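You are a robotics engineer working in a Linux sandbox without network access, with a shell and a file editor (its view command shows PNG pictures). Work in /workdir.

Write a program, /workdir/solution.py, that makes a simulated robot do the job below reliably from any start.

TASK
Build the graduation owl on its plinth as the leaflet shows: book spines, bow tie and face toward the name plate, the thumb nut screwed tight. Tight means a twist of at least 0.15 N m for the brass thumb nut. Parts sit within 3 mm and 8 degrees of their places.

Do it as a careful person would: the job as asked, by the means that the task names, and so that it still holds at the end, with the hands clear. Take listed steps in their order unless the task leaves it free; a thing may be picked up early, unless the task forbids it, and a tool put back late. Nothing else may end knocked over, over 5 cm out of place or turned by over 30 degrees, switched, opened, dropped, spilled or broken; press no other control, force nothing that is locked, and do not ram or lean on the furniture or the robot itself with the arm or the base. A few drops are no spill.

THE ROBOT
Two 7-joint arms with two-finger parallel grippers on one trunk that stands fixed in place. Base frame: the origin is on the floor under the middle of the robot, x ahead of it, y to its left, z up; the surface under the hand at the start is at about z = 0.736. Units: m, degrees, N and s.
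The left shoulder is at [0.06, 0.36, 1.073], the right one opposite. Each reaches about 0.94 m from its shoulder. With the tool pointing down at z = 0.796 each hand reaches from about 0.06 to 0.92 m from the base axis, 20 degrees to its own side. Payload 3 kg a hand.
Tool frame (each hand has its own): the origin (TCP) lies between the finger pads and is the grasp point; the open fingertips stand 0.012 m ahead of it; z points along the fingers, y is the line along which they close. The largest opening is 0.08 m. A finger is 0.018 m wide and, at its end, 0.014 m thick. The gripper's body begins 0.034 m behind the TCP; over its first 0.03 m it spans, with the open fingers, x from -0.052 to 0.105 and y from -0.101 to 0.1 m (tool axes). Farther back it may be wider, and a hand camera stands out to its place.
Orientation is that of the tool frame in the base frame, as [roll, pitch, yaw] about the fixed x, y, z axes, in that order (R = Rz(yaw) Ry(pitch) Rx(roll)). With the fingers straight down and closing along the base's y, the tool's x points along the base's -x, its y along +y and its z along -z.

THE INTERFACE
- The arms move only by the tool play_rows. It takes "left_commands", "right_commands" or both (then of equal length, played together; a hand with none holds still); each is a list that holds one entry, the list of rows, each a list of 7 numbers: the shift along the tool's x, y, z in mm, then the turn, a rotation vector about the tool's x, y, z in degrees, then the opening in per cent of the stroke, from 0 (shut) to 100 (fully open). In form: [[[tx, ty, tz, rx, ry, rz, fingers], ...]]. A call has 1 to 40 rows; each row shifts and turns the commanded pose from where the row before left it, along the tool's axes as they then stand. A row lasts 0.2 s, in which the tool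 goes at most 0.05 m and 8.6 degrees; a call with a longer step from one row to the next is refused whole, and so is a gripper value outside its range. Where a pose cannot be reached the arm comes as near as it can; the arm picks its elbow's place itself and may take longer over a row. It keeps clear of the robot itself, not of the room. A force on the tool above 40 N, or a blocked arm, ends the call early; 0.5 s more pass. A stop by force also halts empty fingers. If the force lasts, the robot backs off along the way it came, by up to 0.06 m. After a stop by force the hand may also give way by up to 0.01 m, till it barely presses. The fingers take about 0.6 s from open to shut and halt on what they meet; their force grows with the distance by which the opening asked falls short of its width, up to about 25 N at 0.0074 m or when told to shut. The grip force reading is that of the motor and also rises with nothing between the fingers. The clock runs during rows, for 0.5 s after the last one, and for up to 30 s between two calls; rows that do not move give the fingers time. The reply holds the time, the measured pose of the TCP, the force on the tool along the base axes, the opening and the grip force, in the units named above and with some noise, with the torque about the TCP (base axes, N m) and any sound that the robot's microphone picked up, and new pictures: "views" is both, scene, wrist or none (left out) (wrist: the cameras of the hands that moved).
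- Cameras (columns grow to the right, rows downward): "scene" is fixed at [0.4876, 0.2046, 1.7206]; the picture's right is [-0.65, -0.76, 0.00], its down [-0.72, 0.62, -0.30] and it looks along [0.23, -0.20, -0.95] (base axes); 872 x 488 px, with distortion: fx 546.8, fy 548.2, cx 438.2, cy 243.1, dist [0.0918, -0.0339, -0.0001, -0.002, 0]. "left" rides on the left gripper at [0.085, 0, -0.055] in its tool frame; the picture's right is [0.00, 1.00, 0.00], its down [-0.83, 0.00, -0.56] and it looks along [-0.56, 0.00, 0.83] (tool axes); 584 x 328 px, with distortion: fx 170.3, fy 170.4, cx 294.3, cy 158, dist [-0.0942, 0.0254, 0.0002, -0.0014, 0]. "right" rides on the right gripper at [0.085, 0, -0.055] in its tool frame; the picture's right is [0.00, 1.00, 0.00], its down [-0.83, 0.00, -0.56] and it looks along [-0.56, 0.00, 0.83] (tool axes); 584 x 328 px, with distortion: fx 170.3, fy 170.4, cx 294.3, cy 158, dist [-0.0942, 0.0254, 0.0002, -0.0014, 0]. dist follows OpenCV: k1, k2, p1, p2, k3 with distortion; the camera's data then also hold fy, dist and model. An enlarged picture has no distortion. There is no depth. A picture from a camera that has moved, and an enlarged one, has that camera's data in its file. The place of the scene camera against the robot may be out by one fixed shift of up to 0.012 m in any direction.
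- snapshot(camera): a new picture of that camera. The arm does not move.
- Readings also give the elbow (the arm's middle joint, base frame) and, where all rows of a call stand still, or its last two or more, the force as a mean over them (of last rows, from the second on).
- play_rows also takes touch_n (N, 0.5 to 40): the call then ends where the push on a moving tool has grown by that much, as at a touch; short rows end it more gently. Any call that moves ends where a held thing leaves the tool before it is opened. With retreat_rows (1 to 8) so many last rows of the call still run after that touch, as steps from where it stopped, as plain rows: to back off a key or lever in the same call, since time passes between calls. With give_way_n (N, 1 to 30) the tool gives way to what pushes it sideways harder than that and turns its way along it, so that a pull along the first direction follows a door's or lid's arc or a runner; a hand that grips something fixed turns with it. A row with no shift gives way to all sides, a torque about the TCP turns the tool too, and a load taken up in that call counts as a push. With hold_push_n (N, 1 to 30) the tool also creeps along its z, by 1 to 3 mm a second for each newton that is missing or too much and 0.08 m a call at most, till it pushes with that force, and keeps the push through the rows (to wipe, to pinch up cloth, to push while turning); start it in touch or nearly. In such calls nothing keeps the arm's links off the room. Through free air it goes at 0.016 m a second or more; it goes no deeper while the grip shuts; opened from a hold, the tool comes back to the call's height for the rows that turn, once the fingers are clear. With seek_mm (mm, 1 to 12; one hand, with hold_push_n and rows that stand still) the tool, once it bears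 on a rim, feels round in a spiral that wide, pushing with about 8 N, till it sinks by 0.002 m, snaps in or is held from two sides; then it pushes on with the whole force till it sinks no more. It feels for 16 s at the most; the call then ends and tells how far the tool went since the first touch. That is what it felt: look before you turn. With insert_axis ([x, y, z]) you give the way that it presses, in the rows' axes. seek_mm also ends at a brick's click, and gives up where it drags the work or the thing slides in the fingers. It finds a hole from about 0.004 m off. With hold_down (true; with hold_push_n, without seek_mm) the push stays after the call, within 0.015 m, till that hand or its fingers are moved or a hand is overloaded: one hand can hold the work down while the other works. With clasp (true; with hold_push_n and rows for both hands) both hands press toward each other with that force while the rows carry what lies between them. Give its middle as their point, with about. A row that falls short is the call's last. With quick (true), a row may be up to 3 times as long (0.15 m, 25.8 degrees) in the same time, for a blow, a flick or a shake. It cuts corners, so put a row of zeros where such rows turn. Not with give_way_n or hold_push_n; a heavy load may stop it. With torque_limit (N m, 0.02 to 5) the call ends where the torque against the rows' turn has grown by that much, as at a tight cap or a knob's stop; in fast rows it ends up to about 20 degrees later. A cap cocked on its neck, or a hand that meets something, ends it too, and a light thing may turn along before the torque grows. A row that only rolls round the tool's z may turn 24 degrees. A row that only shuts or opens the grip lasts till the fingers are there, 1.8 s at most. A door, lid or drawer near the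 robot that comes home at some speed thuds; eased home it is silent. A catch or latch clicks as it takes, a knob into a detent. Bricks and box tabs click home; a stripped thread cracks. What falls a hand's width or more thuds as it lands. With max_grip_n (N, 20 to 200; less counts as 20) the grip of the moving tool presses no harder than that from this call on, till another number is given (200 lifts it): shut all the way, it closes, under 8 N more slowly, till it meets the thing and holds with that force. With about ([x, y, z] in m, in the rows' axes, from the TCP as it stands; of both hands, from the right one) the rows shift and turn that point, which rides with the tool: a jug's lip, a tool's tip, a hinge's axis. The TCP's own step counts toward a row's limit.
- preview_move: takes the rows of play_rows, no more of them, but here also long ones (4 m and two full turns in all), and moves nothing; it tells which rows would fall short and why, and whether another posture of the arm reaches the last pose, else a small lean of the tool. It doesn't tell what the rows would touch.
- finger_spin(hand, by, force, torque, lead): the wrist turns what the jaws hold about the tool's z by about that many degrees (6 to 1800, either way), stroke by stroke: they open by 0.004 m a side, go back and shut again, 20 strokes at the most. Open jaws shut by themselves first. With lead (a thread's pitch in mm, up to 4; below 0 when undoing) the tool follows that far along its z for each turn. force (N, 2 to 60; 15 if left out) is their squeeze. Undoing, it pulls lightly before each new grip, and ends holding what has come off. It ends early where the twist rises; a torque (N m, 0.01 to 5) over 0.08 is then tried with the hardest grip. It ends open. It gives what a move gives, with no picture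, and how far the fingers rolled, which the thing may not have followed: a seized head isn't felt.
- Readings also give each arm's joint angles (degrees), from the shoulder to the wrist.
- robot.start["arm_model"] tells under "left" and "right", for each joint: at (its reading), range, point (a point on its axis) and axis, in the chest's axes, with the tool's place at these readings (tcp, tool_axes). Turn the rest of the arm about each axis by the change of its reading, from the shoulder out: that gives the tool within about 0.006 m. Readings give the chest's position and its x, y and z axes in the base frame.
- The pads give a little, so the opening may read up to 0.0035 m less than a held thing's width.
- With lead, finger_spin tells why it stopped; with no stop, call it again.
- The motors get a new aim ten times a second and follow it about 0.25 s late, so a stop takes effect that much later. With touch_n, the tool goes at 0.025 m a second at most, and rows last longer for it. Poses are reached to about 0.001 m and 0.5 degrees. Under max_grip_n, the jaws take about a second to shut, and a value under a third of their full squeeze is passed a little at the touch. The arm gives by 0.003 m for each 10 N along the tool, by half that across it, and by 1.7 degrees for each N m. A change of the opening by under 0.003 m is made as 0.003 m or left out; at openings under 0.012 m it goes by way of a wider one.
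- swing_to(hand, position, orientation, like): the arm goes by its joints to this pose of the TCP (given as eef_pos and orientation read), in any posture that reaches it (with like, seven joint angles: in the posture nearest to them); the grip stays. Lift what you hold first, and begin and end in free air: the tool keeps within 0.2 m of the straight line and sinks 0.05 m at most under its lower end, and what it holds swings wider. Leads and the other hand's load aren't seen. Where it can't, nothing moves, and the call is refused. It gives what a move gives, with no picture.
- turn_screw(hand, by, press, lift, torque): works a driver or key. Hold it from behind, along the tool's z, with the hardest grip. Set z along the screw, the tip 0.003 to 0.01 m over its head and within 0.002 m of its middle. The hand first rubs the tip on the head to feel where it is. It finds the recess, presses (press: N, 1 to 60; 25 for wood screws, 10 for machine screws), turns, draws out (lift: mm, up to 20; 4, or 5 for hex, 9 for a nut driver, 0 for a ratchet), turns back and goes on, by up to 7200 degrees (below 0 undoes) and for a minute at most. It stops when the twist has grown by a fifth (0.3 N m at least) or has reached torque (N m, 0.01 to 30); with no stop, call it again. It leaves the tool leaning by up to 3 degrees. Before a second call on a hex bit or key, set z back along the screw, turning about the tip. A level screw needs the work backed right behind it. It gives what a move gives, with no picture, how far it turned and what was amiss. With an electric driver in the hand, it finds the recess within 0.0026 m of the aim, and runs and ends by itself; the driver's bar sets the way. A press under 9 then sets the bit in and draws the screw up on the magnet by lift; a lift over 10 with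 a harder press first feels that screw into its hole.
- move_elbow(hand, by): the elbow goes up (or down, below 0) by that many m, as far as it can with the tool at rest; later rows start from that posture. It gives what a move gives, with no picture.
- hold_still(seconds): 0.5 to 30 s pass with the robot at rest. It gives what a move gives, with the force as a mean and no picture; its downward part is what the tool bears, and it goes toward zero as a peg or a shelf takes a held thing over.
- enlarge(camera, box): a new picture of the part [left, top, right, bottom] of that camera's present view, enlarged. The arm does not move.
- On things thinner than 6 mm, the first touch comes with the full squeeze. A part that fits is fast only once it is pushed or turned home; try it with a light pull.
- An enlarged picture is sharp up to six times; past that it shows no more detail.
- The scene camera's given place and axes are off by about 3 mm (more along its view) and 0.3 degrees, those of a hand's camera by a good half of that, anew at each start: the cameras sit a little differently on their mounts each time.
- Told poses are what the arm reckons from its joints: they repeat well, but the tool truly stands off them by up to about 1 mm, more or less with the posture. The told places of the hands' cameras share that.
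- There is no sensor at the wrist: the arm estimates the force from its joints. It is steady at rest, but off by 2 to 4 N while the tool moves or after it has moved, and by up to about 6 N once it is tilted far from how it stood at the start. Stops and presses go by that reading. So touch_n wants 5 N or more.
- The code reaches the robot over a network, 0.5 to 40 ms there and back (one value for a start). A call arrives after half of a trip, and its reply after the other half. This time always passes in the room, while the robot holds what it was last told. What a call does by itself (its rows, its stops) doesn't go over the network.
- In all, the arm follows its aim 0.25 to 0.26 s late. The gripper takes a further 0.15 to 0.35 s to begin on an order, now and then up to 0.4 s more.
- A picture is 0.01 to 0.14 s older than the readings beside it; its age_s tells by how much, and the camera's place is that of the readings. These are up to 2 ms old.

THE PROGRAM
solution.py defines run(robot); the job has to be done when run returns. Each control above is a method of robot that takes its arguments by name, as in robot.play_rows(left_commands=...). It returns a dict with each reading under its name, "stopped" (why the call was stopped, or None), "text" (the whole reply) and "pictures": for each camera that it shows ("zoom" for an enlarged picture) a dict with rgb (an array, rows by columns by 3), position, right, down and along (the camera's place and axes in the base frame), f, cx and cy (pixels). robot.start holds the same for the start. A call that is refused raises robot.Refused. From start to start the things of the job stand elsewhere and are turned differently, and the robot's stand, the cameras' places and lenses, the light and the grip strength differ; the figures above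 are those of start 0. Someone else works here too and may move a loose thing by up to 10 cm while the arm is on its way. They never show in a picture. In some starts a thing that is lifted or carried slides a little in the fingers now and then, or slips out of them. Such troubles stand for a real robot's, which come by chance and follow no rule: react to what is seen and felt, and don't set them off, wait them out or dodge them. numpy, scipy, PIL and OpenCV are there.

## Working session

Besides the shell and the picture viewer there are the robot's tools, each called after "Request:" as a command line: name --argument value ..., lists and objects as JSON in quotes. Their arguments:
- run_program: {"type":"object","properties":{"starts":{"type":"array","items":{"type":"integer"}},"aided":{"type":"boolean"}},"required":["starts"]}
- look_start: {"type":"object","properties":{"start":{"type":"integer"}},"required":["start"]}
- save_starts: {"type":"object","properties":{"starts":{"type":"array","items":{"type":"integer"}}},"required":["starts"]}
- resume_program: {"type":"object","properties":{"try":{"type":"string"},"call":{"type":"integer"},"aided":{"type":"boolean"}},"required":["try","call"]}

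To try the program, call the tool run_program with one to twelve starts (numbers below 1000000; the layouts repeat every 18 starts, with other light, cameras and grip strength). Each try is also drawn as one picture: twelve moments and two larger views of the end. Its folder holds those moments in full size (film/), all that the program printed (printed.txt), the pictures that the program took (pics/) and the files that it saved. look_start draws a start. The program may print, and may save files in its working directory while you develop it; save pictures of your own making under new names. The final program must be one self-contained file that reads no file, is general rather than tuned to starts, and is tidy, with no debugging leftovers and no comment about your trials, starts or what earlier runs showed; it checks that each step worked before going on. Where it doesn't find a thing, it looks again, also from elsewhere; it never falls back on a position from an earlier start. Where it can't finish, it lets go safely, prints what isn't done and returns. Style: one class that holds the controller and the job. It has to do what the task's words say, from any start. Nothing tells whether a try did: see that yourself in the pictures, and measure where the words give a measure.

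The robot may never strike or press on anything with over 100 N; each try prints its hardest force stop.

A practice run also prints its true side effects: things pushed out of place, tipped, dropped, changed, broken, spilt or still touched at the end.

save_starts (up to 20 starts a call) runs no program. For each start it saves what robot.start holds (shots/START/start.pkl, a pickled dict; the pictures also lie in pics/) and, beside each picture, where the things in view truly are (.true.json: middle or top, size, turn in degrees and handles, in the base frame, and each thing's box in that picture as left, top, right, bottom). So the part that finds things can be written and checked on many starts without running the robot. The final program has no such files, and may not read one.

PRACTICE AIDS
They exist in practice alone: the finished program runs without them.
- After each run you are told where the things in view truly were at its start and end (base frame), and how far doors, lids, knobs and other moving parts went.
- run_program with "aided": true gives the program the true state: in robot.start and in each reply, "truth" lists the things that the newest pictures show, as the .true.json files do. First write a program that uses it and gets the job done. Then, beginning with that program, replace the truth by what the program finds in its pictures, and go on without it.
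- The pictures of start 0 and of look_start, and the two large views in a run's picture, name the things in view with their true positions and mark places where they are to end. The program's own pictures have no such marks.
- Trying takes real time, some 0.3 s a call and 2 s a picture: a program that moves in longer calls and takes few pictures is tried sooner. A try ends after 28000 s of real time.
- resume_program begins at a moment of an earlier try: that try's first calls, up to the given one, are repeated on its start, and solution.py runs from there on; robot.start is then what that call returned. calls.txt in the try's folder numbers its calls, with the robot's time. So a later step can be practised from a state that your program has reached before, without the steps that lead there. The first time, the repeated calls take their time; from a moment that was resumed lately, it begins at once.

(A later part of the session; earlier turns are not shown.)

```bash
cd /workdir && cat src/a_geom.py src/e_plan.py
```

```text
"""Builds the graduation owl on its plinth.

Every thing is a union of painted convex solids. The hand cameras find the things by
their colours and measure them by their edges; a planner picks grips, with regrips where
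they are needed; each part is measured in the hand, set down and checked in its place.
Poses are 4 x 4 matrices in metres; shapes are written in millimetres, angles in degrees.
"""
import itertools
from collections import Counter
from contextlib import suppress
from functools import lru_cache
from types import SimpleNamespace as Record

import cv2
import numpy as np
from numpy.linalg import inv, norm
from scipy import ndimage
from scipy.spatial import ConvexHull
from scipy.spatial.transform import Rotation

MM = 1e-3
X, Y, Z = np.eye(3)
HANDS = ("left", "right")
POST, SLOT = 197, 17  # height of the post; a wing's slot from the body's middle
TAB, BRIDGE = -15.5, 43.6  # a wing's tab from its plate; height of the underside of its bridge

# Hue and its spread, least and most saturation, least and most brightness (the table's is 1).
COLOURS = {
    "red": (1, 9, 0.28, 1, 0.1, 9), "green": (136, 18, 0.16, 0.8, 0.1, 9),
    "blue": (213, 8, 0.28, 0.9, 0.1, 9), "pages": (40, 14, 0.12, 0.33, 0.15, 9),
    "indigo": (233, 10, 0.21, 0.6, 0.08, 9), "belly": (229, 14, 0.1, 0.24, 0.4, 9),
    "orange": (31, 7, 0.5, 0.9, 0.2, 9), "eye": (27, 16, 0.1, 0.5, 0.05, 9),
    "tan": (26, 6, 0.24, 0.55, 0.2, 9), "white": (40, 999, 0, 0.13, 0.6, 9),
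    "black": (0, 999, 0, 0.22, 0.14, 0.7), "brass": (40, 8, 0.5, 1, 0.08, 9),
    "yellow": (43, 10, 0.48, 1, 0.2, 9), "brown": (20, 8, 0.17, 0.58, 0.12, 0.95),
    "plate": (41, 7, 0.35, 0.9, 0.12, 9), "wood": (31, 6, 0.28, 0.66, 0.3, 9),
    "pad": (0, 999, 0, 0.3, 0, 0.45), "steel": (0, 999, 0, 0.15, 0.45, 9),
    "table": (0, 999, 0, 0.1, 0.5, 9), "hole": (0, 1, 9, 9, 9, 9), "any": (0, 1, 9, 9, 9, 9),
}
PAINT = {name: number for number, name in enumerate(COLOURS)}
PALETTE = np.array(list(COLOURS.values()), np.float32)
GLARE = PALETTE * np.float32([1, 1.4, 0.5, 1, 0.5, 1.6])  # the same, allowing for sheen and shade close up
GLARE[PAINT["black"], 4:] = 0, 9  # black may be pitch dark, or shine as brightly as the table


# ---------------------------------------------------------------- poses

def shift(x=0.0, y=0.0, z=0.0):
    pose = np.eye(4)
    pose[:3, 3] = x, y, z
    return pose


def at(x=0.0, y=0.0, z=0.0):
    """A shift in millimetres."""
    return shift(x * MM, y * MM, z * MM)


def turn(axis, degrees=1.0):
    pose = np.eye(4)
    pose[:3, :3] = cv2.Rodrigues(np.radians(degrees) * np.asarray(axis, float))[0]
    return pose


def rotvec(pose):
    return Rotation.from_matrix(pose[..., :3, :3]).as_rotvec(degrees=True)


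def gap(a, b):
    """Distance and angle between two poses."""
    cosine = ((a[..., :3, :3] * b[..., :3, :3]).sum((-1, -2)) - 1) / 2
    return (norm(a[..., :3, 3] - b[..., :3, 3], axis=-1),
            np.degrees(np.arccos(np.clip(cosine, -1, 1))))


def near(a, b, distance, degrees):
    way, angle = gap(a, b)
    return (way < distance) & (angle < degrees)


def blend(a, b, share):
    pose = a @ turn(rotvec(inv(a) @ b), share)
    pose[:3, 3] += share * (b[:3, 3] - a[:3, 3])
    return pose


def placed(pose, points):
    return points @ np.swapaxes(pose[..., :3, :3], -1, -2) + pose[..., None, :3, 3]


def unit(vectors):
    return vectors / np.sqrt(dot(vectors, vectors) + 1e-24)[..., None]


def dot(a, b):
    return np.einsum("...i,...i", a, b)


def cross(a, b, ahead=np.array([1, 2, 0])):
    return (a * b.take(ahead, -1) - a.take(ahead, -1) * b).take(ahead, -1)


def level(pose):
    """The nearest upright pose."""
    return shift(*pose[:3, 3]) @ turn(Z, np.degrees(np.arctan2(pose[1, 0], pose[0, 0])))


# ---------------------------------------------------------------- shapes

def box(x, y, z):
    """Corners of a box; each side is a half width or a (low, high) pair."""
    return np.array(list(itertools.product(*[s if np.ndim(s) else (-s, s) for s in (x, y, z)])), float)


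def lathe(profile, sides=24):
    """Points of a solid of revolution about z, from (radius, height) pairs."""
    angles = np.arange(sides) * 2 * np.pi / sides
    return np.array([(r * np.cos(a), r * np.sin(a), z) for r, z in profile for a in angles])


def solid(paint, points, pitch=1.5):
    """A convex solid: its planes, points all over its skin and, every pitch (0: none), a point on
    its edges with the edge's direction and the normals of the faces that meet there."""
    points = np.asarray(points, float) * MM
    hull = ConvexHull(points)
    faces, rim = hull.equations, []
    for face, (corners, neighbours) in enumerate(zip(hull.simplices, hull.neighbors)):
        for k, other in enumerate(neighbours):
            if pitch and other > face and faces[face, :3] @ faces[other, :3] < 0.9999:
                a, b = points[np.delete(corners, k)]
                count = int(round(norm(b - a) / (pitch * MM)))
                rim += [(a + (b - a) * (i + 0.5) / count, unit(b - a), faces[face, :3], faces[other, :3])
                        for i in range(count)]
    skin, spacing = [], np.clip(np.ptp(points, axis=0).max() / 25, 2.5 * MM, 7 * MM)
    for corners in points[hull.simplices]:
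        count = int(norm(corners - np.roll(corners, 1, 0), axis=1).max() / spacing) + 1
        i, j = np.tril_indices(count + 1)
        skin.append(np.c_[count - i, i - j, j] @ corners / count)
    planes = faces[np.unique(faces.round(5) + 0.0, axis=0, return_index=True)[1]]
    return Record(paint=PAINT[paint], corners=points[hull.vertices], planes=planes,
                  rim=np.reshape(rim, (-1, 4, 3)), skin=np.vstack(skin), volume=hull.volume)


def shape(*solids):
    corners = np.vstack([s.corners for s in solids])
    middle = (corners.min(0) + corners.max(0)) / 2
    return Record(solids=solids, corners=corners[ConvexHull(corners).vertices], middle=middle,
                  radius=norm(corners - middle, axis=1).max(),
                  planes=np.vstack([s.planes for s in solids]).astype(np.float32),
                  ends=np.cumsum([0] + [len(s.planes) for s in solids]),
                  rim=np.vstack([s.rim for s in solids]), skin=np.vstack([s.skin for s in solids]))


def bore(height):
    """The square hole for the post, drawn as a plug."""
    return solid("hole", box(5.33, 5.33, (-0.05, height + 0.05)), 0.7)


def book_shape(paint, x, y):
    return shape(solid(paint, box(x, y, (14, 16))), solid(paint, box(x, y, (0, 2)), 4),
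                 solid(paint, box(x, (-y, 2.7 - y), (2, 14))),
                 solid("pages", box(x - 1.5, (2.7 - y, y - 1.5), (2, 14)), 0), bore(16))


def body_shape():
    profile = [(20.5, 0), (24.9, 7), (26.8, 16), (27.5, 26), (26.3, 40), (23.1, 52)]
    radii, heights = np.transpose(profile)
    x, z = (lathe([(1, 0), (0.7, 0), (0.35, 0)], 16)[:, :2] * (18.8, 21.6) + (0, 26)).T
    belly = np.c_[x, -np.sqrt((np.interp(z, heights, radii) + 0.7) ** 2 - x ** 2), z]
    return shape(solid("indigo", lathe(profile, 32), 2), solid("belly", belly, 4), bore(52),
                 *[solid("orange", box(4.5, (-27, -18), (0, 5)) + 8.5 * side * X, 0) for side in (1, -1)],
                 *[solid("hole", box(1.8, 5.3, (50, 52.05)) + SLOT * side * X, 0.7) for side in (1, -1)])


def head_shape():
    profile = [(19, 0), (25.2, 6), (27.4, 14), (27.5, 24), (26, 33), (20.1, 40)]
    eye = lathe([(11.5, -21), (11.5, -28.3)], 16)[:, [0, 2, 1]] + 22 * Z
    return shape(solid("indigo", lathe(profile, 32), 2), bore(40),
                 *[solid("eye", placed(turn(Z, 24 * side), eye), 3) for side in (1, -1)],
                 solid("orange", [(-4, -26, 15), (4, -26, 15), (0, -26, 8), (0, -34, 12)], 0))


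def wing_shape():
    half = np.array([(2.1, 0.2), (11.9, 10.4), (17.9, 29.4), (13.5, 44.6), (10.5, 46.5)])
    outline = np.vstack([half, half * (-1, 1)])
    bevel = (outline - (0, 23)) * (0.953, 0.964) + (0, 23)
    plate = [(side * x, y, z) for side in (1, -1) for x, edge in ((2.6, outline), (3.4, bevel)) for y, z in edge]
    tab = np.vstack([box(1.5, 5, (32.6, BRIDGE)), box(0.9, 4.4, (29.5, 29.5))]) + TAB * X
    return shape(solid("tan", plate, 1), solid("tan", box((TAB - 1.5, -3.4), 5, (BRIDGE, 46.3)), 0.7),
                 solid("tan", tab, 0.7))


def collar_shape():
    loop = np.vstack([box((2.9, 2.9), (-27.5, -23.7), (3.9, 8.1)), box((14, 14), (-27.5, -23.7), (0, 12))])
    return shape(solid("red", box(2.9, (-28.4, -13.3), (3.4, 8.6))), bore(12),
                 solid("white", lathe([(13.6, 0), (13.6, 12)], 32)),
                 *[solid("red", loop * (side, 1, 1)) for side in (1, -1)])


def board_shape():
    return shape(solid("black", box(27.9, 27.9, (12, 16))), solid("black", lathe([(18.5, 0), (18.5, 12)]), 3),
                 bore(16))


def tassel_shape():
    return shape(solid("brass", lathe([(10.4, 0), (10.4, 6)]), 1),
                 solid("any", lathe([(3.5, -0.05), (3.5, 6.05)], 16), 1),
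                 solid("yellow", lathe([(2, 10), (2, 43)], 12)[:, [2, 1, 0]] + 3 * Z),
                 solid("yellow", lathe([(3, -5), (5.1, 3), (1.5, 5.5)], 12) + 46.5 * X, 3),
                 solid("yellow", lathe([(5.1, -26), (5.5, -9), (3, -5)], 12) + 46.5 * X, 3))


def nut_shape():
    return shape(solid("brass", lathe([(12.45, 0), (12.45, 10.9), (8.95, 14.9)]), 1),
                 solid("hole", lathe([(3.1, -0.05), (3.1, 10)], 16), 0.7))


def plinth_shape():
    return shape(solid("brown", box(54.7, 42.1, (0, 14)), 3), solid("plate", box(30, (-43, -42), (1.5, 12)), 0),
                 solid("any", box(5, 5, (14, 176)), 3),
                 solid("any", np.vstack([box(5, 5, (176, 176)), box(2.8, 2.8, (180, 180))]), 1),
                 solid("brass", lathe([(2.95, 180), (2.95, 195.6), (2, POST)], 16), 0.7))


def stand_shape():
    towers = [np.array((SLOT * side, -30, 0)) for side in (1, -1)]
    return shape(solid("wood", box(37.3, 64.6, (0, 8.5)), 3), solid("wood", box(22.5, (-41.8, -18.2), (8.5, 40)), 3),
                 solid("wood", lathe([(8.9, 8.5), (8.9, 46)], 16) + (-20, 35, 0), 3),
                 *[solid("wood", box(5.95, 9.4, (40, 58)) + tower, 1) for tower in towers],
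                 *[solid("any", box(2.9, 6.3, (57, 58.05)) + tower, 1) for tower in towers])


def leaflet_shape():
    return shape(solid("any", np.vstack([box(210, (0, 2), (0, 0)), box(210, (143, 145), (262, 262))]), 0))


@lru_cache(None)
def hand_shape(opening):
    """The gripper with its camera in the tool's axes, for an opening in millimetres."""
    y = opening / 2
    pad = box(9.5, (y, y + 14.5), (-6.5, 12))
    finger = np.vstack([box(10.5, (y + 8, y + 16), (-6, -6)), box(10.5, (y + 12, y + 26), (-34, -22))])
    pieces = [piece * (1, side, 1) for piece in (pad, finger) for side in (1, -1)] + [
        np.vstack([box(18, 102, (-34, -34)), box(29, 106, (-111, -100))]), box((-52, -28), 17, (-82, -46)),
        [(x, s, -z) for x, z in ((75, 63), (96, 51.5), (111, 70), (91, 83)) for s in (-14, 14)],
        np.vstack([box((25, 25), 6, (-104, -91)), box((80, 80), 6, (-82, -71))]),
        lathe([(46, -111), (58, -165), (56, -265)], 12), box(22, (-95, -40), (-150, -112))]
    return shape(*[solid("any", piece, 0) for piece in pieces])


@lru_cache(None)
def fingers_shape(opening):
    """As much of the gripper as its own camera sees."""
    return shape(*hand_shape(opening).solids[:5])


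def pad_shape(opening):
    """The faces of the two fingertips that the hand's camera sees, by which it is calibrated."""
    y = opening / 2
    form = shape(*[solid(paint, box((0, 9.8), (y + a, y + b), (-6.4, 9.1)) * (1, side, 1), 0.5)
                   for side in (1, -1) for paint, a, b in (("pad", 0, 9.3), ("steel", 9.3, 14.2))])
    x, across, z = form.rim[:, 0].T / MM
    form.rim = form.rim[(x > 9.7) & (abs(across) > y + 2) & (z > -5)]
    return form


def matter(form):
    """The solids of a shape that are no holes, the largest first."""
    return sorted((piece for piece in form.solids if piece.paint < PAINT["hole"]), key=lambda piece: -piece.volume)


def centre_of(form):
    return np.average([piece.corners.mean(0) for piece in matter(form)], 0, [piece.volume for piece in matter(form)])


def toppled(form, ups):
    """Which way is up, in a shape's axes, once it has fallen over from each of some attitudes."""
    corners = form.corners - centre_of(form)
    for _ in range(200):
        foot = corners[(ups @ corners.T).argmin(1)]
        ups = unit(ups + 0.03 * unit(foot - ups * dot(foot, ups)[:, None]))
    return ups


def resting_poses(form, symmetric):
    """The different ways in which a shape can lie on a table at height zero, the upright one first."""
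    centre, faces = centre_of(form), ConvexHull(form.corners).equations
    height = -(faces @ np.r_[centre, 1])
    feet = centre + faces[:, :3] * height[:, None]
    stable = (feet @ faces[:, :3].T + faces[:, 3]).max(1) < 1e-6
    downs = [-Z]
    for down in faces[stable][np.argsort(height[stable]), :3]:
        if max(np.dot(downs, down)) < 0.9 and not (symmetric and min(abs(np.dot(downs, Z) - down[2])) < 0.01):
            downs.append(down)
    poses = [turn(unit(cross(down, -Z) + 1e-6 * Y), np.degrees(np.arccos(-down[2]))) for down in downs]
    return [shift(z=-placed(pose, form.corners)[:, 2].min()) @ pose for pose in poses]


def cast(things, origin, rays):
    """Casts rays at (shape, pose) pairs: how far each gets, in its own length, and the paint
    (-1: nothing) and the normal that it meets."""
    reach = np.full(len(rays), np.inf)
    paint, normal = np.full(len(rays), -1), np.zeros((len(rays), 3))
    for form, pose in things:
        start, ways = (origin - pose[:3, 3]) @ pose[:3, :3], rays @ pose[:3, :3]
        along = unit(ways) @ (form.middle - start)
        close = np.flatnonzero(norm(form.middle - start) ** 2 - along ** 2 < form.radius ** 2)
        if not len(close):
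            continue
        slope = form.planes[:, :3] @ ways[close].T.astype(np.float32) + np.float32(1e-12)
        meet = -(form.planes @ np.r_[start, 1]).astype(np.float32)[:, None] / slope
        enter, leave = np.where(slope < 0, meet, 0), np.where(slope < 0, np.inf, meet)
        for piece, a, b in zip(form.solids, form.ends, form.ends[1:]):
            first = enter[a:b].max(0)
            hit = np.flatnonzero((first > 0) & (first < leave[a:b].min(0)) & (first < reach[close]))
            reach[close[hit]], paint[close[hit]] = first[hit], piece.paint
            normal[close[hit]] = piece.planes[enter[a:b, hit].argmax(0), :3] @ pose[:3, :3].T
    return reach, paint, normal


SHAPES = {
    "leaflet": leaflet_shape(), "plinth": plinth_shape(), "stand": stand_shape(),
    "red book": book_shape("red", 42, 27.9), "green book": book_shape("green", 38, 26.9),
    "blue book": book_shape("blue", 34, 25.9), "body": body_shape(), "head": head_shape(),
    "mortarboard": board_shape(), "tassel": tassel_shape(), "nut": nut_shape(),
    "collar": collar_shape(), "wing": wing_shape(),
}
SHAPES["second wing"] = SHAPES["wing"]
< truncated lines 329-366 >
...p.clip(dot(along, axis), 0, 1)[..., None] ** 2  # near a straight wrist the elbow helps out
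        hinge = unit(cross(along, axis) + 0.8 * straight * plane + 0.3 * hinge)
    poses, across = np.array(tools), unit(cross(hinge, along))
    poses[..., :3, :] = np.stack([across, cross(along, across), along, wrist + shoulder], -1)
    return poses


def crowding(hand, joints, wall):
    """How near joints are to the other hand at rest or to a wall on the left; over 1 is too near."""
    apart = norm(joints[..., :2] - PARK[OTHER[hand]][:2, 3], axis=-1)
    wall = np.maximum(NEAREST_WALL, wall - 0.14 * abs(0.8 - joints[..., 0]))  # it may run askew
    return np.maximum((0.45 - apart) / 0.17, (joints[..., 1] + 0.18 - wall) / 0.06)


def strain(hand, shoulder, tools, wall):
    """How hard tool poses are for an arm: 0 is easy, infinite is out of reach or crowded."""
    arm = forearm_pose(shoulder, tools)
    hinge, along, wrist = (arm[..., :3, k] for k in (1, 2, 3))
    axis, point = tools[..., :3, 2], tools[..., :3, 3]
    span, out = norm(wrist - shoulder, axis=-1), unit(cross(axis, hinge))
    twist = np.degrees(np.arccos(np.clip(dot(hinge, unit(cross(Z, wrist - shoulder))), -1, 1)))
    flex = np.degrees(np.arctan2(dot(cross(along, axis), hinge), dot(along, axis)))
    roll = SIDE[hand] * np.degrees(np.arctan2(-dot(tools[..., :3, 1], out), -dot(tools[..., :3, 0], out)))
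    joints = np.array([point - 0.06 * axis, point - 0.207 * axis, wrist])
    used = [(span - 0.64) / 0.074, (0.4 - span) / 0.12, (twist - 45) / 85, (abs(flex - 73) - 48) / 50,
            (abs((roll + 225) % 360 - 180) - 120) / 36, crowding(hand, joints, wall).max(0), 20 * axis[..., 2]]
    used = np.maximum(used, 0)
    cocked = np.maximum(axis[..., 2] - along[..., 2] + 0.05, 0) * np.maximum(dot(along, axis), 0)
    flat = np.maximum(axis[..., 2] + 0.55, 0)
    return np.where(used.max(0) < 1, (2 * used ** 3 + 6 * used ** 12).sum(0) + 9 * cocked + 40 * flat ** 2, np.inf)


def kinematics(model, angles):
    """The tool's pose, and a point and the axis of each joint, for joint angles; in the chest's axes."""
    link, points, axes = np.eye(4), [], []
    for point, axis, angle in zip(np.array(model["point"]), np.array(model["axis"]), angles - model["at"]):
        points.append(link[:3, :3] @ point + link[:3, 3])
        axes.append(link[:3, :3] @ axis)
        link = link @ shift(*point) @ turn(axis, angle) @ shift(*-point)
    tool = shift(*model["tcp"])
    tool[:3, :3] = np.transpose(model["tool_axes"])
    return link @ tool, np.array(points), np.array(axes)


def rehearse(model, angles, way):
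    """Follows tool poses with the least motion of the joints, as the arm does. Gives, for each pose,
    the miss, how near (in degrees) each joint is to its end, and the place of the elbow."""
    angles, (low, high) = np.array(angles, float), np.transpose(model["range"])
    misses, spare, elbows = [], [], []
    for goal in way:
        for _ in range(3):
            tool, points, axes = kinematics(model, angles)
            rates = np.r_[cross(axes, tool[:3, 3] - points).T, 0.3 * axes.T]
            miss = np.r_[goal[:3, 3] - tool[:3, 3], 0.3 * np.radians(rotvec(goal @ inv(tool)))]
            angles += np.degrees(rates.T @ np.linalg.solve(rates @ rates.T + 2e-4 * np.eye(6), miss))
        misses.append(norm(miss))
        spare.append(np.minimum(angles - low, high - angles))
        elbows.append(points[3])
    return np.array(misses), np.array(spare), np.array(elbows)


def tilt_of(tool):
    """The turn about a level axis that leans the tool from straight down, as a rotation vector."""
    return unit(cross(-Z, tool[:3, 2])) * np.degrees(np.arccos(np.clip(-tool[2, 2], -1, 1)))


def swings(start, goal):
    """The two straight ways between tool poses, spinning one way round or the other, in small steps."""
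    first, last = tilt_of(start), tilt_of(goal)
    upright = turn(-first) @ shift(*-start[:3, 3]) @ start
    short = rotvec(turn(-last) @ goal @ inv(upright))[2]
    for spin in (short, short - np.copysign(360, short)):
        count = 2 * int(max(gap(start, goal)[0] / 0.04, np.hypot(spin, norm(last - first)) / 7.5) + 1)
        yield np.array([shift(*(start[:3, 3] + s * (goal[:3, 3] - start[:3, 3]))) @ turn(first + s * (last - first))
                        @ turn(Z, s * spin) @ upright for s in np.linspace(0, 1, count + 1)])


def summit(things):
    """The highest point of (shape, pose) pairs over each small patch of the table."""
    points = np.vstack([np.zeros((0, 3))] + [placed(pose, form.skin) for form, pose in things])
    points = points[np.argsort(-points[:, 2])]
    return points[np.unique(np.round(points[:, :2] / (2 * MM)) @ (1, 4096), return_index=True)[1]]


def rise_needed(things, cloud, floor, margin):
    """How far (shape, pose) pairs have to go up (below 0: may go down) to stay above a floor and
    above a cloud of points, keeping a margin."""
    need = -np.inf
    for form, pose in things:
        corners = placed(pose, form.corners)
        need = max(need, floor + margin - corners[:, 2].min())
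        nearby = under(cloud, corners, margin)
        for piece in form.solids:
            points = under(nearby, placed(pose, piece.corners), margin)
            if len(points):
                normals = piece.planes[:, :3] @ pose[:3, :3].T
                slope = normals[:, 2:] + 1e-9
                meet = (normals @ (points - pose[:3, 3]).T + piece.planes[:, 3:] - margin) / slope
                first, last = meet[slope[:, 0] > 0].max(0), meet[slope[:, 0] < 0].min(0)
                need = last.max(where=last > first, initial=need)
    return need


def meets(things, name, pose, margin=25 * MM):
    """Whether (shape, pose) pairs that come down from above get near a thing at a pose."""
    return rise_needed(things, placed(pose, SHAPES[name].skin), 0, margin) > 0


def under(cloud, corners, margin):
    low, high = corners.min(0) - margin, corners.max(0) + margin
    x, y = cloud[:, 0], cloud[:, 1]
    return cloud[(x > low[0]) & (x < high[0]) & (y > low[1]) & (y < high[1])]


# ---------------------------------------------------------------- grips and seats

def grip(yaw, lean, height, width, out=0.0, ahead=3.0, cost=0.0, skew=np.eye(4)):
    """A grip on a part. The fingers close along the part's y, turned by yaw, on a point at that
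    height, out from its axis and ahead of the TCP. They lean about that line (above 0: the
    camera goes up). Opened, they clear its width."""
    pose = at(z=height) @ skew @ turn(Z, yaw) @ at(out) @ DOWN @ turn(Y, lean) @ at(z=-ahead)
    return Record(pose=pose, width=width, cost=cost + 2 * (lean < -20))


def grips_for(name):
    leans = (-70, -50, -32, -18, 0, 20, 35, 43, 50, 70)
    if "book" in name:
        length, width = np.ptp(SHAPES[name].corners, axis=0)[:2] / MM
        sides = [(0, width, 31, 0, 0), (90, length, 17, 3, 1)][:1 + (length < 77)]
        return [grip(yaw + half, lean, 8, span, out, ahead, cost) for yaw, span, end, ahead, cost in sides
                for half in (0, 180) for lean in leans for out in (-end, 0, end) if out * lean >= 0]
    if name == "body":
        return [grip(yaw, lean, 30, 55, 0, 4, abs(lean) / 100) for yaw in range(0, 360, 20) for lean in leans]
    if name == "head":
        return [grip(yaw + half, lean, 22, 56, 0, 4, 2 * (abs(yaw) > 20) + abs(lean) / 100)
                for half in (90, 270) for yaw in (0, 16, -16, 60, -60) for lean in leans]
    if name == "collar":
        return [grip(yaw, lean, 6, 42, cost=3, skew=at(y=-7.4)) for yaw in (0, 180) for lean in leans] + [
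            grip(yaw + half, lean, 6, 27.2) for half in (90, 270) for yaw in range(-28, 29, 14) for lean in leans]
    if name == "mortarboard":
        return [grip(yaw, lean, 14, 56, out, cost=abs(lean) / 100) for yaw in range(0, 360, 90) for lean in leans
                for out in (-17, 0, 17) if out * lean > 0 or not out]
    if name == "tassel":
        return [grip(yaw + half, lean, 3, 20.8, -0.15 * np.sign(lean) * max(0, 45 - abs(lean)),
                     cost=min(abs(lean) / 15, 5) + abs(yaw) / 100) for half in (0, 180)
                for yaw in (0, 20, -20, 40, -40) for lean in range(-75, 76, 15)]
    if name == "nut":
        return [grip(yaw, lean, 5, 25) for yaw in range(0, 360, 15) for lean in leans]
    if name == "plinth":
        return [grip(yaw, lean, height, width, 0, 2, cost + abs(lean) / 30) for yaw in range(0, 360, 90)
                for lean in (-40, -20, 0, 20, 40) for height, width, cost in ((168, 10, 0), (178, 10, 15), (194, 5, 30))]
    skews = [(np.eye(4), 0)] + [(turn(axis, 15), 14) for axis in (X, -X, Z, -Z)]
    return [grip(yaw, lean, 29.4, 36, out * (abs(lean) > 30), 4, cost, skew)
            for yaw, out in ((0, 2), (180, -2)) for lean in range(-114, 121, 12) for skew, cost in skews]


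def clear_of_table(name, grips):
    """The grips, and raised copies of those whose fingertips would touch the table as the part rests on it."""
    keep, ups = (1.5 if name == "tassel" or "wing" in name else 2.5) * MM, np.array(RESTS[name])[:, 2]
    for grip in grips:
        tips = placed(grip.pose, box(9.5, grip.width / 2, (-6.5, 12)) * MM)
        lifts = np.maximum(0, keep - (tips @ ups[:, :3].T).min(0) - ups[:, 3])
        _, tilted, steep = (ups[:, :3] @ grip.pose[:3, :3]).T
        offered = (steep < -0.55) & (abs(tilted) < 0.1)
        for lift in {tuple(lift) for lift in (lifts[:, None] * ups[:, :3] + 0.0)[offered]} or [(0, 0, 0)]:
            yield Record(pose=shift(*lift) @ grip.pose, width=grip.width, cost=grip.cost)


GRIPS = {name: list(clear_of_table(name, grips_for(name))) for name in SHAPES if name not in ("leaflet", "stand")}
HOOKS = [turn(Z, yaw) @ at(SLOT - TAB, 0, -BRIDGE) for yaw in (0, 180)]  # wings in a pair of slots
SEATS = {  # the parts' places on the plinth, in the leaflet's order
    "red book": [at(z=14)], "green book": [at(z=30)], "blue book": [at(z=46)], "body": [at(z=62)],
    "wing": [at(z=114) @ hook for hook in HOOKS], "second wing": [at(z=114) @ hook for hook in HOOKS],
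    "collar": [at(z=114)], "head": [at(z=126)],
    "mortarboard": [at(z=166) @ turn(Z, yaw) for yaw in range(0, 360, 90)],
    "tassel": [at(z=182) @ turn(Z, -17)],  # the nut takes it on to -20
    "nut": [at(z=188) @ turn(Z, yaw) for yaw in range(0, 360, 30)],
}
FALLS = dict.fromkeys(("wing", "second wing", "tassel", "nut"), 0.3)  # the fall in mm that costs 1, else 3
LONGEST_FALLS = {"wing": 6, "second wing": 6, "head": 57, "mortarboard": 17, "tassel": 3.5, "nut": 3, "plinth": 3}  # else 70
PLAY = {"wing": 10, "second wing": 10, "nut": 20}  # by how many degrees a seated part may seem to be off, else 7
REGRIP = 11  # what it costs to put a thing down and grip it anew
OWL = {name: seats[name == "second wing"] for name, seats in SEATS.items()}


def owl_shape(built):
    """The plinth with some parts as one shape, without the faint edges between the books and the loose tassel."""
    return shape(*[solid(list(PAINT)[piece.paint], placed(pose, piece.corners) / MM,
                         3 if len(piece.rim) and "book" not in name else 0)
                   for name, pose in {"plinth": np.eye(4), **built}.items() if name != "tassel"
                   for piece in SHAPES[name].solids])


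@lru_cache(None)
def seating_grips(name):
    """The grips by which a part can be taken all the way to its place on the owl."""
    before = list(OWL)[:list(OWL).index(name)]
    cloud = summit([(SHAPES["plinth"], np.eye(4))] + [(SHAPES[part], OWL[part]) for part in before])
    return [grip for grip in GRIPS[name] if (name != "nut" or grip.pose[2, 2] < -0.999) and all(
        rise_needed([(hand_shape(min(80, round(grip.width + extra))), OWL[name] @ grip.pose)], cloud, 0, MM)
        < 2 * FALLS.get(name, 3) * MM for extra in (0, 12))]


def landings(name, in_hand):
    """Tool poses in which a held part may be let go just over the origin, and what each costs.
    It is to come to lie as nearly upright as it can; a wing, with its tab down."""
    form, wanted = SHAPES[name], X if "wing" in name else Z
    tools = np.array([DOWN @ turn(Y, lean) for lean in range(-48, 67, 3)])
    parts = tools @ in_hand
    own, hands = placed(parts, form.corners)[..., 2].min(1), placed(tools, hand_shape(80).corners)[..., 2].min(1)
    fall = np.maximum(own - hands + 2 * MM, 0)
    tools[:, :3, 3] = np.c_[-placed(parts, form.middle[None])[:, 0, :2], fall - own]
    ends = toppled(form, parts[:, 2, :3])
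    askew = ndimage.maximum_filter1d(np.arccos(0.9999 * ends @ wanted), 5)
    return tools, 20 * askew + 6 * norm(ends - parts[:, 2, :3], axis=1) + fall / (2 * MM)


def makeshift_grips(name, pose, table):
    """Grips straight across a part as it lies, for when no proper grip will do. They cost by how
    squarely the fingers meet it and by how well it can be laid down again."""
    skin = placed(pose, SHAPES[name].skin)
    for piece, yaw, lean in itertools.product(matter(SHAPES[name])[:2], range(0, 360, 10), (-34, -15, 10, 35, 51)):
        centre = placed(pose, piece.corners).mean(0)
        lowest = table - placed(DOWN @ turn(Y, lean), box(9.5, 0, 12) * MM)[:, 2].min() + 2 * MM
        frame = shift(*centre[:2], max(lowest, centre[2] + 2 * MM, skin[:, 2].max() - 22 * MM + abs(lean) * MM / 5))
        frame = frame @ turn(Z, yaw)
        x, y, z = placed(inv(frame @ DOWN @ turn(Y, lean)), skin).T / MM
        across, inner = (y[(abs(x) < half) & (abs(z - 2.5) < 9.5)] for half in (9.5, 5))
        if len(inner) and 4 < np.ptp(across) < 70:
            made = grip(0, lean, 0, np.ptp(across), 0, 0, skew=inv(pose) @ frame @ at(y=(across.min() + across.max()) / 2))
            made.cost += 2 * (made.width - np.ptp(inner)) + landings(name, inv(made.pose))[1].min()
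            yield made


def slips_over(form, place, grip):
    """Whether the open hand can come down to a grip, and go up from it, without meeting the thing itself."""
    jaws = hand_shape(min(80, round(grip.width + 8)))
    return rise_needed([(jaws, place @ grip.pose)], placed(place, form.skin), 0, 0.5 * MM) <= 0


def cheapest_route(first, stops, last, gripping):
    """The cheapest chain of grips from a start over up to three stops to an end. first holds a cost
    for each grip, stops and last a row of them for each place. Gives the cost and, for each
    move, the grip and the place at which it ends."""
    holding, links = [first], []
    for _ in range(3 if len(stops) else 0):
        arrive = holding[-1] + stops
        leave = arrive.min(1)[:, None] + stops + gripping + REGRIP
        holding.append(leave.min(0))
        links.append((arrive.argmin(1), leave.argmin(0)))
    totals = np.array(holding)[:, None] + last
    moves, end, choice = np.unravel_index(totals.argmin(), totals.shape)
    route = [(choice, end)]
    for came_with, came_from in reversed(links[:moves]):
        stop = came_from[route[0][0]]
        route.insert(0, (came_with[stop], stop))
    return totals.min(), route
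```

```bash
cd /workdir && sed -n 325,338p src/a_geom.py; sed -n 1,30p src/e_plan.py; sed -n 1,380p src/f_job.py
```

```text
    "mortarboard": board_shape(), "tassel": tassel_shape(), "nut": nut_shape(),
    "collar": collar_shape(), "wing": wing_shape(),
}
SHAPES["second wing"] = SHAPES["wing"]
FIXTURES = ("leaflet", "plinth", "stand")
LOOK_ALIKE = {"plinth": 180, "red book": 180, "green book": 180, "blue book": 180, "body": 180, "head": 90}
SYMMETRY = {"mortarboard": 90, "nut": 15}
RESTS = {name: [np.eye(4)] if name in FIXTURES else resting_poses(form, name in SYMMETRY)
         for name, form in SHAPES.items()}
PEG = at(-20, 35, 46)  # the tassel's place on the stand

CELL = 2.5 * MM
GRID = np.dstack(np.mgrid[0.35:1.15:CELL, -0.65:0.8:CELL])
FAINT, FOUND, SURE = 0.55, 0.75, 1.05  # grades of a fit


# ---------------------------------------------------------------- reach and clearance

DOWN = turn(Y, 180)  # fingers down, the camera toward -x
SIDE = {"left": 1, "right": -1}
OTHER = {"left": "right", "right": "left"}
HIGH = 1.04  # a height of the tool that clears all that stands on the table
SWAY = 0.045  # how far the forearm may be from where it would be with the elbow up
NEAREST_WALL = 0.55  # the room is free at least this far to the left
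PARK = {hand: shift(0.41, 0.38 * SIDE[hand], HIGH) @ DOWN for hand in HANDS}
PALM = shape(*hand_shape(0).solids[4:])
FOREARM = shape(solid("any", np.vstack([lathe([(50, -115), (50, 115)], 8)[:, [0, 2, 1]], lathe([(58, -390)], 8)]), 0))


def forearm_pose(shoulder, tools):
    """Where the forearm of an arm with its elbow up is for tool poses: at the wrist, y along
    the wrist's hinge and z pointing away from the elbow."""
    upper, lower = 0.3266, 0.3928
    axis = tools[..., :3, 2]
    hub = tools[..., :3, 3] - 0.207 * axis - shoulder
    hinge = unit(cross(Z, hub))
    for _ in range(6):
        wrist = hub - 0.088 * unit(cross(axis, hinge))
        span, plane = norm(wrist, axis=-1), unit(cross(Z, wrist))
        dip = np.arccos(np.clip((span ** 2 + lower ** 2 - upper ** 2) / (2 * span * lower), -1, 1)) + 0.2116
        along = unit(wrist) * np.cos(dip)[..., None] + unit(cross(plane, wrist)) * np.sin(dip)[..., None]
        straight = np.clip(dot(along, axis), 0, 1)[..., None] ** 2  # near a straight wrist the elbow helps out
        hinge = unit(cross(along, axis) + 0.8 * straight * plane + 0.3 * hinge)
    poses, across = np.array(tools), unit(cross(hinge, along))


# ---------------------------------------------------------------- the job

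STATIONS = [[(0.55, 0.33), (0.68, 0.2), (0.55, -0.28), (0.68, -0.08), (0.55, 0.02)],
            [(0.72, -0.24), (0.52, -0.12), (0.73, 0.07), (0.52, 0.16), (0.72, 0.34), (0.58, 0.48)]]
POST_MARKS = [box(6, 6, (176, POST)) * MM, box(55, 42, (0, 14)) * MM]  # what to zoom in on
SLOT_MARKS = [box(22, 12, (52.5, 53)) * MM]
HOOK_MARKS = [box(24, (-42, -18), (58.5, 59)) * MM]
STILL = [0.0] * 6
TOUCH = 9  # N
SQUEEZE = 3.5  # mm by which the fingers are sent into a thing that they carry
SNUG, TWIST = 0.05, 0.2  # N m: the nut has come down; it is tight, with a margin
PITCH, FLAT = 1, 45  # mm a turn of the thread; degrees from one flat of the nut to the next
KNOT, KNOB = at(46.5, 0, 3), at(z=22.5)  # the tassel's knot, and the grip on the nut over its ring
PRESSES = 5, 8, 12  # mm by which the hand is sent too low, to press with about 12, 18 and 25 N
LOOK_AHEAD = {"red book": 4, "wing": 2, "second wing": 1, "collar": 5, "tassel": 2}  # parts to place the plinth for
UNCHECKED = 1.5  # the cost that a grip at a place is taken to have until it has been worked out
AWKWARD = 48  # the cost of a plan above which things are rearranged first


class OwlBuilder:
    """Moves the arms, keeps track of the things and builds the owl. A step that fails raises RuntimeError."""

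    def __init__(self, robot):
        self.robot, self.reading = robot, robot.start
        self.chest = shift(*robot.start["chest position"])
        self.arms = {hand: Record(model=model, shoulder=self.chest[:3, 3] + model["point"][1], aim=self.tool(hand),
                                  jaws=80, picture=None, mount=None, offset=np.zeros(3), tint=None)
                     for hand, model in robot.start["arm_model"].items() if hand in HANDS}
        self.known = {}  # poses of the things
        self.built = {}  # poses of the mounted parts on the plinth
        self.handled = set()  # things that have been in a hand
        self.suspects = set()  # things that have been looked for anew in this step
        self.tried = Counter()  # how often each grip has been tried in this step
        self.heading = None  # the hand that travelled last, and where to
        self.setbacks = []  # the headings at which this step has failed
        self.owl = SHAPES["plinth"]  # the plinth and the mounted parts as one shape
        self.tight = False
        self.held = None
        self.table = None
        self.wall = NEAREST_WALL
        self.sites = []  # places where the table is known to be, since things have lain there
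        self.clutter = np.zeros((0, 3))
        self.seats = dict(SEATS)

    # ------------------------------------------------------------ moving

    def tool(self, hand):
        pose = shift(*self.reading[hand + "_eef_pos"])
        pose[:3, :3] = Rotation.from_euler("xyz", self.reading[hand + "_orientation"], degrees=True).as_matrix()
        return pose

    def opening(self, hand):
        return self.reading[hand + "_opening"] / MM

    def effort(self, hand, tools):
        """The strain on an arm at tool poses; those that have led to trouble cost more."""
        failures = sum(near(tools, pose, 0.2, 25) for other, pose in self.setbacks if other == hand)
        return strain(hand, self.arms[hand].shoulder, tools, self.wall) + failures ** 2

    def exposure(self, points):
        """How far points lie out from the midst of the things, toward the table's edges."""
        low, high = np.min(self.sites, 0) + 0.06, np.max(self.sites, 0) - 0.06
        return norm(points[..., :2] - np.clip(points[..., :2], low, high), axis=-1)

    def play(self, hand, rows, **options):
        """Plays rows of shifts and turns, with the opening that the fingers are meant to have."""
        rows = [[float(value) for value in (*row, self.arms[hand].jaws / 0.8)] for row in rows]
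        for first in range(0, len(rows), 40):
            self.reading = self.robot.play_rows(**{hand + "_commands": [rows[first:first + 40]]}, **options)
            if self.reading["stopped"]:
                break

    def follow(self, hand, path, pace=45, **options):
        """Moves a hand along poses, by at most pace millimetres a row. Tells whether it got there."""
        arm = self.arms[hand]
        poses = [blend(arm.aim, self.tool(hand), 0.5) if len(path) else arm.aim]
        for goal in path:
            start, (way, angle) = poses[-1], gap(poses[-1], goal)
            count = int(max(way / (pace * MM), angle / 8.4)) + 1
            poses += [blend(start, goal, (k + 1) / count) for k in range(count)]
        steps = [inv(a) @ b for a, b in zip(poses, poses[1:])]
        self.play(hand, [[*step[:3, 3] / MM, *rotvec(step)] for step in steps] + [STILL] * 2, **options)
        arrived = not self.reading["stopped"] and near(self.tool(hand), poses[-1], 4 * MM, 3)
        arm.aim = poses[-1] if arrived else self.tool(hand)
        if self.held:
            self.note(self.held.name, self.tool(self.held.hand) @ self.held.pose)
            if "left the tool" in str(self.reading["stopped"]) or self.opening(self.held.hand) < 0.5 * self.held.width:
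                name, self.held = self.held.name, None
                self.forget(name)
                raise RuntimeError(f"the {name} has slipped out of the hand")
            if len(path) and hand == self.held.hand and self.opening(hand) < arm.jaws + SQUEEZE - 1:
                self.squeeze(hand)
        return arrived

    def reach(self, hand, path, **options):
        if not self.follow(hand, path, **options):
            raise RuntimeError(f"the {hand} hand did not get there ({self.reading['stopped'] or 'out of reach'})")

    def set_jaws(self, hand, opening):
        self.arms[hand].jaws = min(opening, 80)
        for _ in range(3):
            before = self.opening(hand)
            self.follow(hand, [])
            if min(abs(self.opening(hand) - other) for other in (before, self.arms[hand].jaws)) < 1.5:
                return

    def squeeze(self, hand):
        """Shuts the fingers on a thing, then eases them so that they cannot shoot it away."""
        self.set_jaws(hand, 0)
        if self.opening(hand) > 16:
            self.set_jaws(hand, self.opening(hand) - SQUEEZE)

    def forearm(self, hand, tool):
        """The forearm for a tool pose: as the arm stands if the hand is right over that, else with the elbow up."""
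        arm, way = self.arms[hand], (tool - self.tool(hand))[:3, 3]
        if not near(shift(z=-way[2]) @ tool, self.tool(hand), 0.02, 8):
            return FOREARM, forearm_pose(arm.shoulder, tool)
        _, points, axes = kinematics(arm.model, np.array(self.reading[hand + "_joint angles"]))
        pose, along = shift(*points[4] + way), axes[4] * np.sign(axes[4] @ (points[4] - points[3]))
        pose[:3, :3] = np.transpose([cross(axes[5], along), axes[5], along])
        return FOREARM, self.chest @ pose

    def arm_at(self, hand, tool, opening):
        return [(hand_shape(min(round(opening), 80)), tool), self.forearm(hand, tool)]

    def headroom(self, hand, tools, margin=12 * MM):
        """For each tool pose, the lowest height over it at which the arm and its load are clear."""
        if not self.table:
            return np.full(len(tools), HIGH)
        cloud, load = self.cloud(self.held and self.held.name), [self.held] * bool(self.held)
        jaws = hand_shape(min(round(max(self.opening(hand), self.arms[hand].jaws)), 80))
        return np.array([tool[2, 3] + max(
            0, rise_needed([self.forearm(hand, tool)], cloud, self.table.z, SWAY),
            rise_needed([(jaws, tool)] + [(SHAPES[held.name], tool @ held.pose) for held in load], cloud, self.table.z, margin))
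            for tool in tools])

    def forearm_rise(self, hand, tool, margin):
        """How far over a pose the tool has to stay for the forearm to be clear by a margin."""
        if not self.table:
            return 0
        return max(0, rise_needed([self.forearm(hand, tool)], self.cloud(self.held and self.held.name), self.table.z, margin))

    def toil(self, hand, way):
        """What it costs an arm to follow tool poses from its present posture."""
        miss, spare, elbows = rehearse(self.arms[hand].model, self.reading[hand + "_joint angles"], inv(self.chest) @ way)
        joints = np.array([placed(self.chest, elbows), way[:, :3, 3], way[:, :3, 3] - 0.207 * way[:, :3, 2]])
        crowded = crowding(hand, joints, self.wall).max(0)
        if crowded.max() > max(1.2, crowded[0] + 0.1):
            return np.inf
        return len(way) / 15 + miss.max() / (3 * MM) + max(0, 10 - spare.min()) / 4

    def best_way(self, hand, goal):
        """The easiest of a few ways from where a hand is to a pose, and its cost. A plinth had better stay upright."""
        options, frames = [], [np.eye(4)]
        if self.held and (self.held.hand, self.held.name) == (hand, "plinth"):
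            frames.insert(0, turn(rotvec(self.held.pose @ DOWN)))
        for rank, frame in enumerate(frames):
            for way in swings(self.tool(hand) @ frame, goal @ frame):
                way, bowed = way @ frame.T, way @ frame.T
                bowed[:, :2, 3] += (np.sin(np.linspace(0, np.pi, len(way)))[:, None] ** 2
                                    * ((0.65, 0.2 * SIDE[hand]) - way[len(way) // 2, :2, 3]))
                options += [(self.toil(hand, path[::2]) + 3 * rank + extra, path)
                            for path, extra in ((way, 0), (bowed, 1 + 40 / len(way)))]
                if options[0][0] < 2.5:
                    return options[0]
        return min(options, key=lambda option: option[0])

    def travel(self, hand, goal):
        """Takes a hand to a pose over all that is in the way; the other hand makes room."""
        if goal is not PARK[hand]:
            self.park(OTHER[hand])
        self.heading = hand, goal
        cost, way = self.best_way(hand, goal)
        if cost > 10:
            self.unwind(hand)
            cost, way = self.best_way(hand, goal)
        if cost > 30:
            raise RuntimeError(f"the {hand} hand has no free way")
        floor = ndimage.maximum_filter1d(self.headroom(hand, way), 5)
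        way[:, 2, 3] = np.minimum(np.maximum.accumulate(floor), np.maximum.accumulate(floor[::-1])[::-1])
        pace = 20 if self.held or way[:, 1, 3].max() > self.wall - 0.16 else 40
        doubt = self.forearm_rise(hand, goal, SWAY)
        self.reach(hand, [way[0], *way[::2], way[-1], shift(z=doubt) @ goal], pace=pace)
        self.raise_elbow(hand)
        if doubt:
            if self.forearm_rise(hand, goal, 0):
                raise RuntimeError(f"the {hand} forearm has no room")
            self.reach(hand, [goal], pace=15)

    def unwind(self, hand):
        """Lifts a hand and swings its arm back into the posture that it started in."""
        self.follow(hand, [shift(z=HIGH + 0.03 - self.tool(hand)[2, 3]) @ self.tool(hand)])
        if self.tool(hand)[2, 3] > HIGH - 0.04:
            self.reading = self.robot.swing_to(hand=hand, position=[0.64, 0.22 * SIDE[hand], HIGH + 0.03],
                                               orientation=[180, 0, 180], like=self.arms[hand].model["at"])
            self.arms[hand].aim = self.tool(hand)

    def raise_elbow(self, hand):
        """Brings an elbow that has swung far to a side back up, while the wrist is well bent."""
        angles = np.array(self.reading[hand + "_joint angles"])
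        points = kinematics(self.arms[hand].model, angles)[1]
        line, elbow = points[4] - points[1], points[3] - points[1]
        if unit(cross(line, elbow)) @ unit(cross(line, Z)) < 0.9 and angles[5] > 35:
            with suppress(self.robot.Refused):
                self.reading = self.robot.move_elbow(hand=hand, by=0.25)
            self.follow(hand, [self.arms[hand].aim])

    def park(self, hand):
        if not near(self.tool(hand), PARK[hand], 0.02, 10):
            self.travel(hand, PARK[hand])

    # ------------------------------------------------------------ looking

    def things(self, *but):
        return [(SHAPES[name], pose) for name, pose in self.known.items() if name not in but]

    def single_out(self, name):
        """The shape of a loose thing, and all the other things; the plinth takes its parts along."""
        return (self.owl, self.things(name, *self.built)) if name == "plinth" else (SHAPES.get(name), self.things(name))

    def cloud(self, but):
        """The tops of all that is on the table but for one loose thing."""
        return np.vstack([summit(self.single_out(but)[1]), self.clutter])

    def view(self, hand, picture, palette=PALETTE):
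        arm, tool = self.arms[hand], self.tool(hand)
        screens = [(fingers_shape(round(self.opening(hand))), tool)]
        return make_view(picture, tool[:3, :3] @ arm.offset, screens, arm.tint, palette)

    def overview(self, hand, sharp=True):
        """All that a hand's camera sees."""
        tiles = [self.robot.enlarge(camera=hand, box=[x, y, x + 220, y + 124])["pictures"]["zoom"]
                 for y in (0, 112) for x in (0, 182, 364) if sharp]
        return self.view(hand, panorama(self.robot.snapshot(camera=hand)["pictures"][hand], tiles))

    def pixels(self, hand, tool, points):
        """Where points lie in the whole picture of a hand's camera, for a pose of its tool."""
        arm = self.arms[hand]
        rays = placed(inv(tool @ shift(*arm.offset) @ arm.mount), points)
        rays[:, 2] = np.maximum(rays[:, 2], 0.4 * norm(rays, axis=1))
        return lens(arm.picture, rays)

    def zoom(self, hand, points, palette=GLARE):
        """An enlarged view of the surroundings of some points."""
        size = np.array(self.arms[hand].picture["rgb"].shape[1::-1])
        pixels = np.clip(self.pixels(hand, self.tool(hand), points), 0, size)
        extent = size * np.clip(((np.ptp(pixels, axis=0) * 1.1 + 16) / size).max(), 0.17, 1)
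        corner = np.clip((pixels.min(0) + pixels.max(0) - extent) / 2, 0, size - extent)
        frame = [int(value) for value in (*corner, *(corner + extent))]
        picture = self.robot.enlarge(camera=hand, box=frame)["pictures"]["zoom"]
        return self.view(hand, dict(picture, rgb=unclipped(picture["rgb"])), palette)

    def close_up(self, hand, name, palette=GLARE):
        return self.zoom(hand, placed(self.known[name], SHAPES[name].corners), palette)

    def calibrate(self, hand):
        """Learns how a camera sits on its hand from where it sees the fingertips."""
        arm = self.arms[hand]
        self.set_jaws(hand, 24)
        arm.picture, tool = self.robot.snapshot(camera=hand)["pictures"][hand], self.tool(hand)
        camera = np.eye(4)
        camera[:3] = np.transpose([arm.picture[key] for key in ("right", "down", "along", "position")])
        arm.mount, arm.tint = inv(tool) @ camera, make_view(panorama(arm.picture)).tint
        pads = pad_shape(self.opening(hand))
        view = self.zoom(hand, placed(tool, pads.corners))
        view.screens = []
        seen, share = max((fit(pads, tool @ at(0, y, z), [view], (3, 3, 3, 0.01, 0.01, 0.01), reach=3 * MM)
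                           for y in (-2, 0, 2) for z in (-2, 0, 2)), key=lambda pair: pair[1])
        if share > 0.2:
            arm.offset = -(inv(tool) @ seen)[:3, 3]
        self.set_jaws(hand, 80)

    def note(self, name, pose):
        """Keeps a measured pose; the plinth and the mounted parts go together."""
        if name in self.built:
            self.note("plinth", shift(*(pose - self.known[name])[:3, 3]) @ self.known["plinth"])
            self.built[name] = inv(self.known["plinth"]) @ pose
        elif name == "plinth":
            self.known.update({part: pose @ seat for part, seat in self.built.items()})
        self.known[name] = pose

    def forget(self, name):
        for lost in [name, *(self.built if name == "plinth" else ())]:
            self.known.pop(lost, None)

    def note_resting(self, name, pose):
        """Keeps a pose measured from close by. An untouched book corrects the height of the table and of all on it."""
        rise = pose[2, 3] - self.table.z
        if "book" in name and name not in self.handled and abs(rise) < 12 * MM:
            for other, place in list(self.known.items()):
                if abs(placed(place, SHAPES[other].corners)[:, 2].min() - self.table.z) < 0.1 * MM:
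                    self.note(other, shift(z=rise) @ place)
            self.table.z += rise
        self.note(name, settle(name, pose, self.table.z))

    def survey(self, *wanted):
        """Looks over the table till the wanted things are found, from more places if need be."""
        views = []
        for stations in STATIONS:
            for x, y in stations:
                hand = "left" if y > 0.05 else "right"
                if np.isfinite(self.effort(hand, shift(x, y, HIGH) @ DOWN)):
                    self.arms[hand].jaws = 80
                    self.travel(hand, shift(x, y, HIGH) @ DOWN)
                    if self.arms[hand].picture is None:
                        self.calibrate(hand)
                    views.append(self.overview(hand))
            height, rough = (self.table.z, False) if self.table else (table_height(views), True)
            if height is None:
                continue
            self.table = map_table(views, height)
            doubtful = self.identify(views)
            self.note_room(doubtful)
            for name in [name for name in self.known if "book" in name and rough][:1] + doubtful:
                self.examine(name)
            if all(name in self.known for name in ("plinth", *wanted)):
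                return
        if "plinth" not in self.known:
            raise RuntimeError("the plinth is not to be seen")

    def identify(self, views):
        """Finds the things in views of the table. Gives those that want a closer look."""
        doubtful = []
        for name in set(self.known) - {"leaflet", *self.built}:
            (form, others), pose = self.single_out(name), self.known[name]
            closest = best_views(views, pose[:3, 3])
            if name in self.suspects or norm(closest[0].position - pose[:3, 3]) < 0.48:
                quality, seen = grade(form, pose, closest, others, (3, 3, 0.01, 0.01, 0.01, 5))
                if quality < FOUND:
                    self.forget(name)
                elif not near(seen, pose, 4 * MM, 4):
                    self.note(name, seen)
        for name in SHAPES:
            if name not in self.known and name not in self.built:
                quality, pose = self.find(name, views)
                if quality > FAINT:
                    form, others = self.single_out(name)
                    pose, lead = facing(name, form, pose, views, others) if name in LOOK_ALIKE else (pose, np.inf)
                    self.note(name, settle(name, pose, self.table.z))
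                    fallen = name in self.handled and name in SEATS  # it may lie any way up
                    doubtful += [name] * bool(name != "leaflet" and (quality < 0.95 or lead < 200 or fallen))
        return doubtful

    def find(self, name, views):
        """The best candidate for a thing and its grade."""
        if name == "leaflet":
            return find_leaflet(views, self.table)
        (form, others), found, guesses = self.single_out(name), [(-1, None)], []
        if name == "tassel" and "stand" in self.known:
            guesses += [self.known["stand"] @ PEG @ turn(Z, yaw) for yaw in range(0, 360, 10)]
        if name in self.handled and name in SEATS and "plinth" in self.known:
            step = 10 if name == "tassel" else 360 if "wing" in name else 90
            guesses += [self.places(name)[0] @ turn(Z, yaw) @ at(z=4 * (name == "nut"))
                        for yaw in range(0, SYMMETRY.get(name, 360), step)]
        if guesses:
            found.append(locate(name, guesses, best_views(views, guesses[-1][:3, 3], 5), others, 3 * MM))
        for rests, handicap in ((RESTS[name][:1], 0), (RESTS[name][1:], 0.1)):
            if rests and max(quality for quality, _ in found) < (SURE if name in self.handled else FOUND + 0.05):
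                quality, pose = search(name, form, views, self.table, self.known, rests)
                found.append((quality - handicap, pose))
        return max(found, key=lambda pair: pair[0])

    def note_room(self, doubtful):
        """Takes what covers the table and is none of the known things for a low obstacle, higher
        in its middle, and the room for free to a little beyond the things that are sure."""
        unknown = self.table.covered & (widen(relief(self.things()), 15 * MM) == 0)
        unknown = ndimage.binary_opening(unknown, np.ones((9, 9)))
        inward = ndimage.distance_transform_edt(unknown) * CELL / MM
        heights = np.where(inward > np.where(self.table.bulky, 100, 28), 50, 32)
        self.clutter = np.dstack([GRID, self.table.z + heights * MM])[unknown][::3]
        for form, pose in self.things("leaflet", *doubtful):
            if pose[2, 3] < self.table.z + 0.05:
                self.wall = max(self.wall, placed(pose, form.corners)[:, 1].max() + 0.23)
                self.sites.append(pose[:2, 3])

    def hidden(self, hand, tool, points, *but):
        """The share of some points that a hand's camera would not see from a pose of its tool."""
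        arm = self.arms[hand]
```

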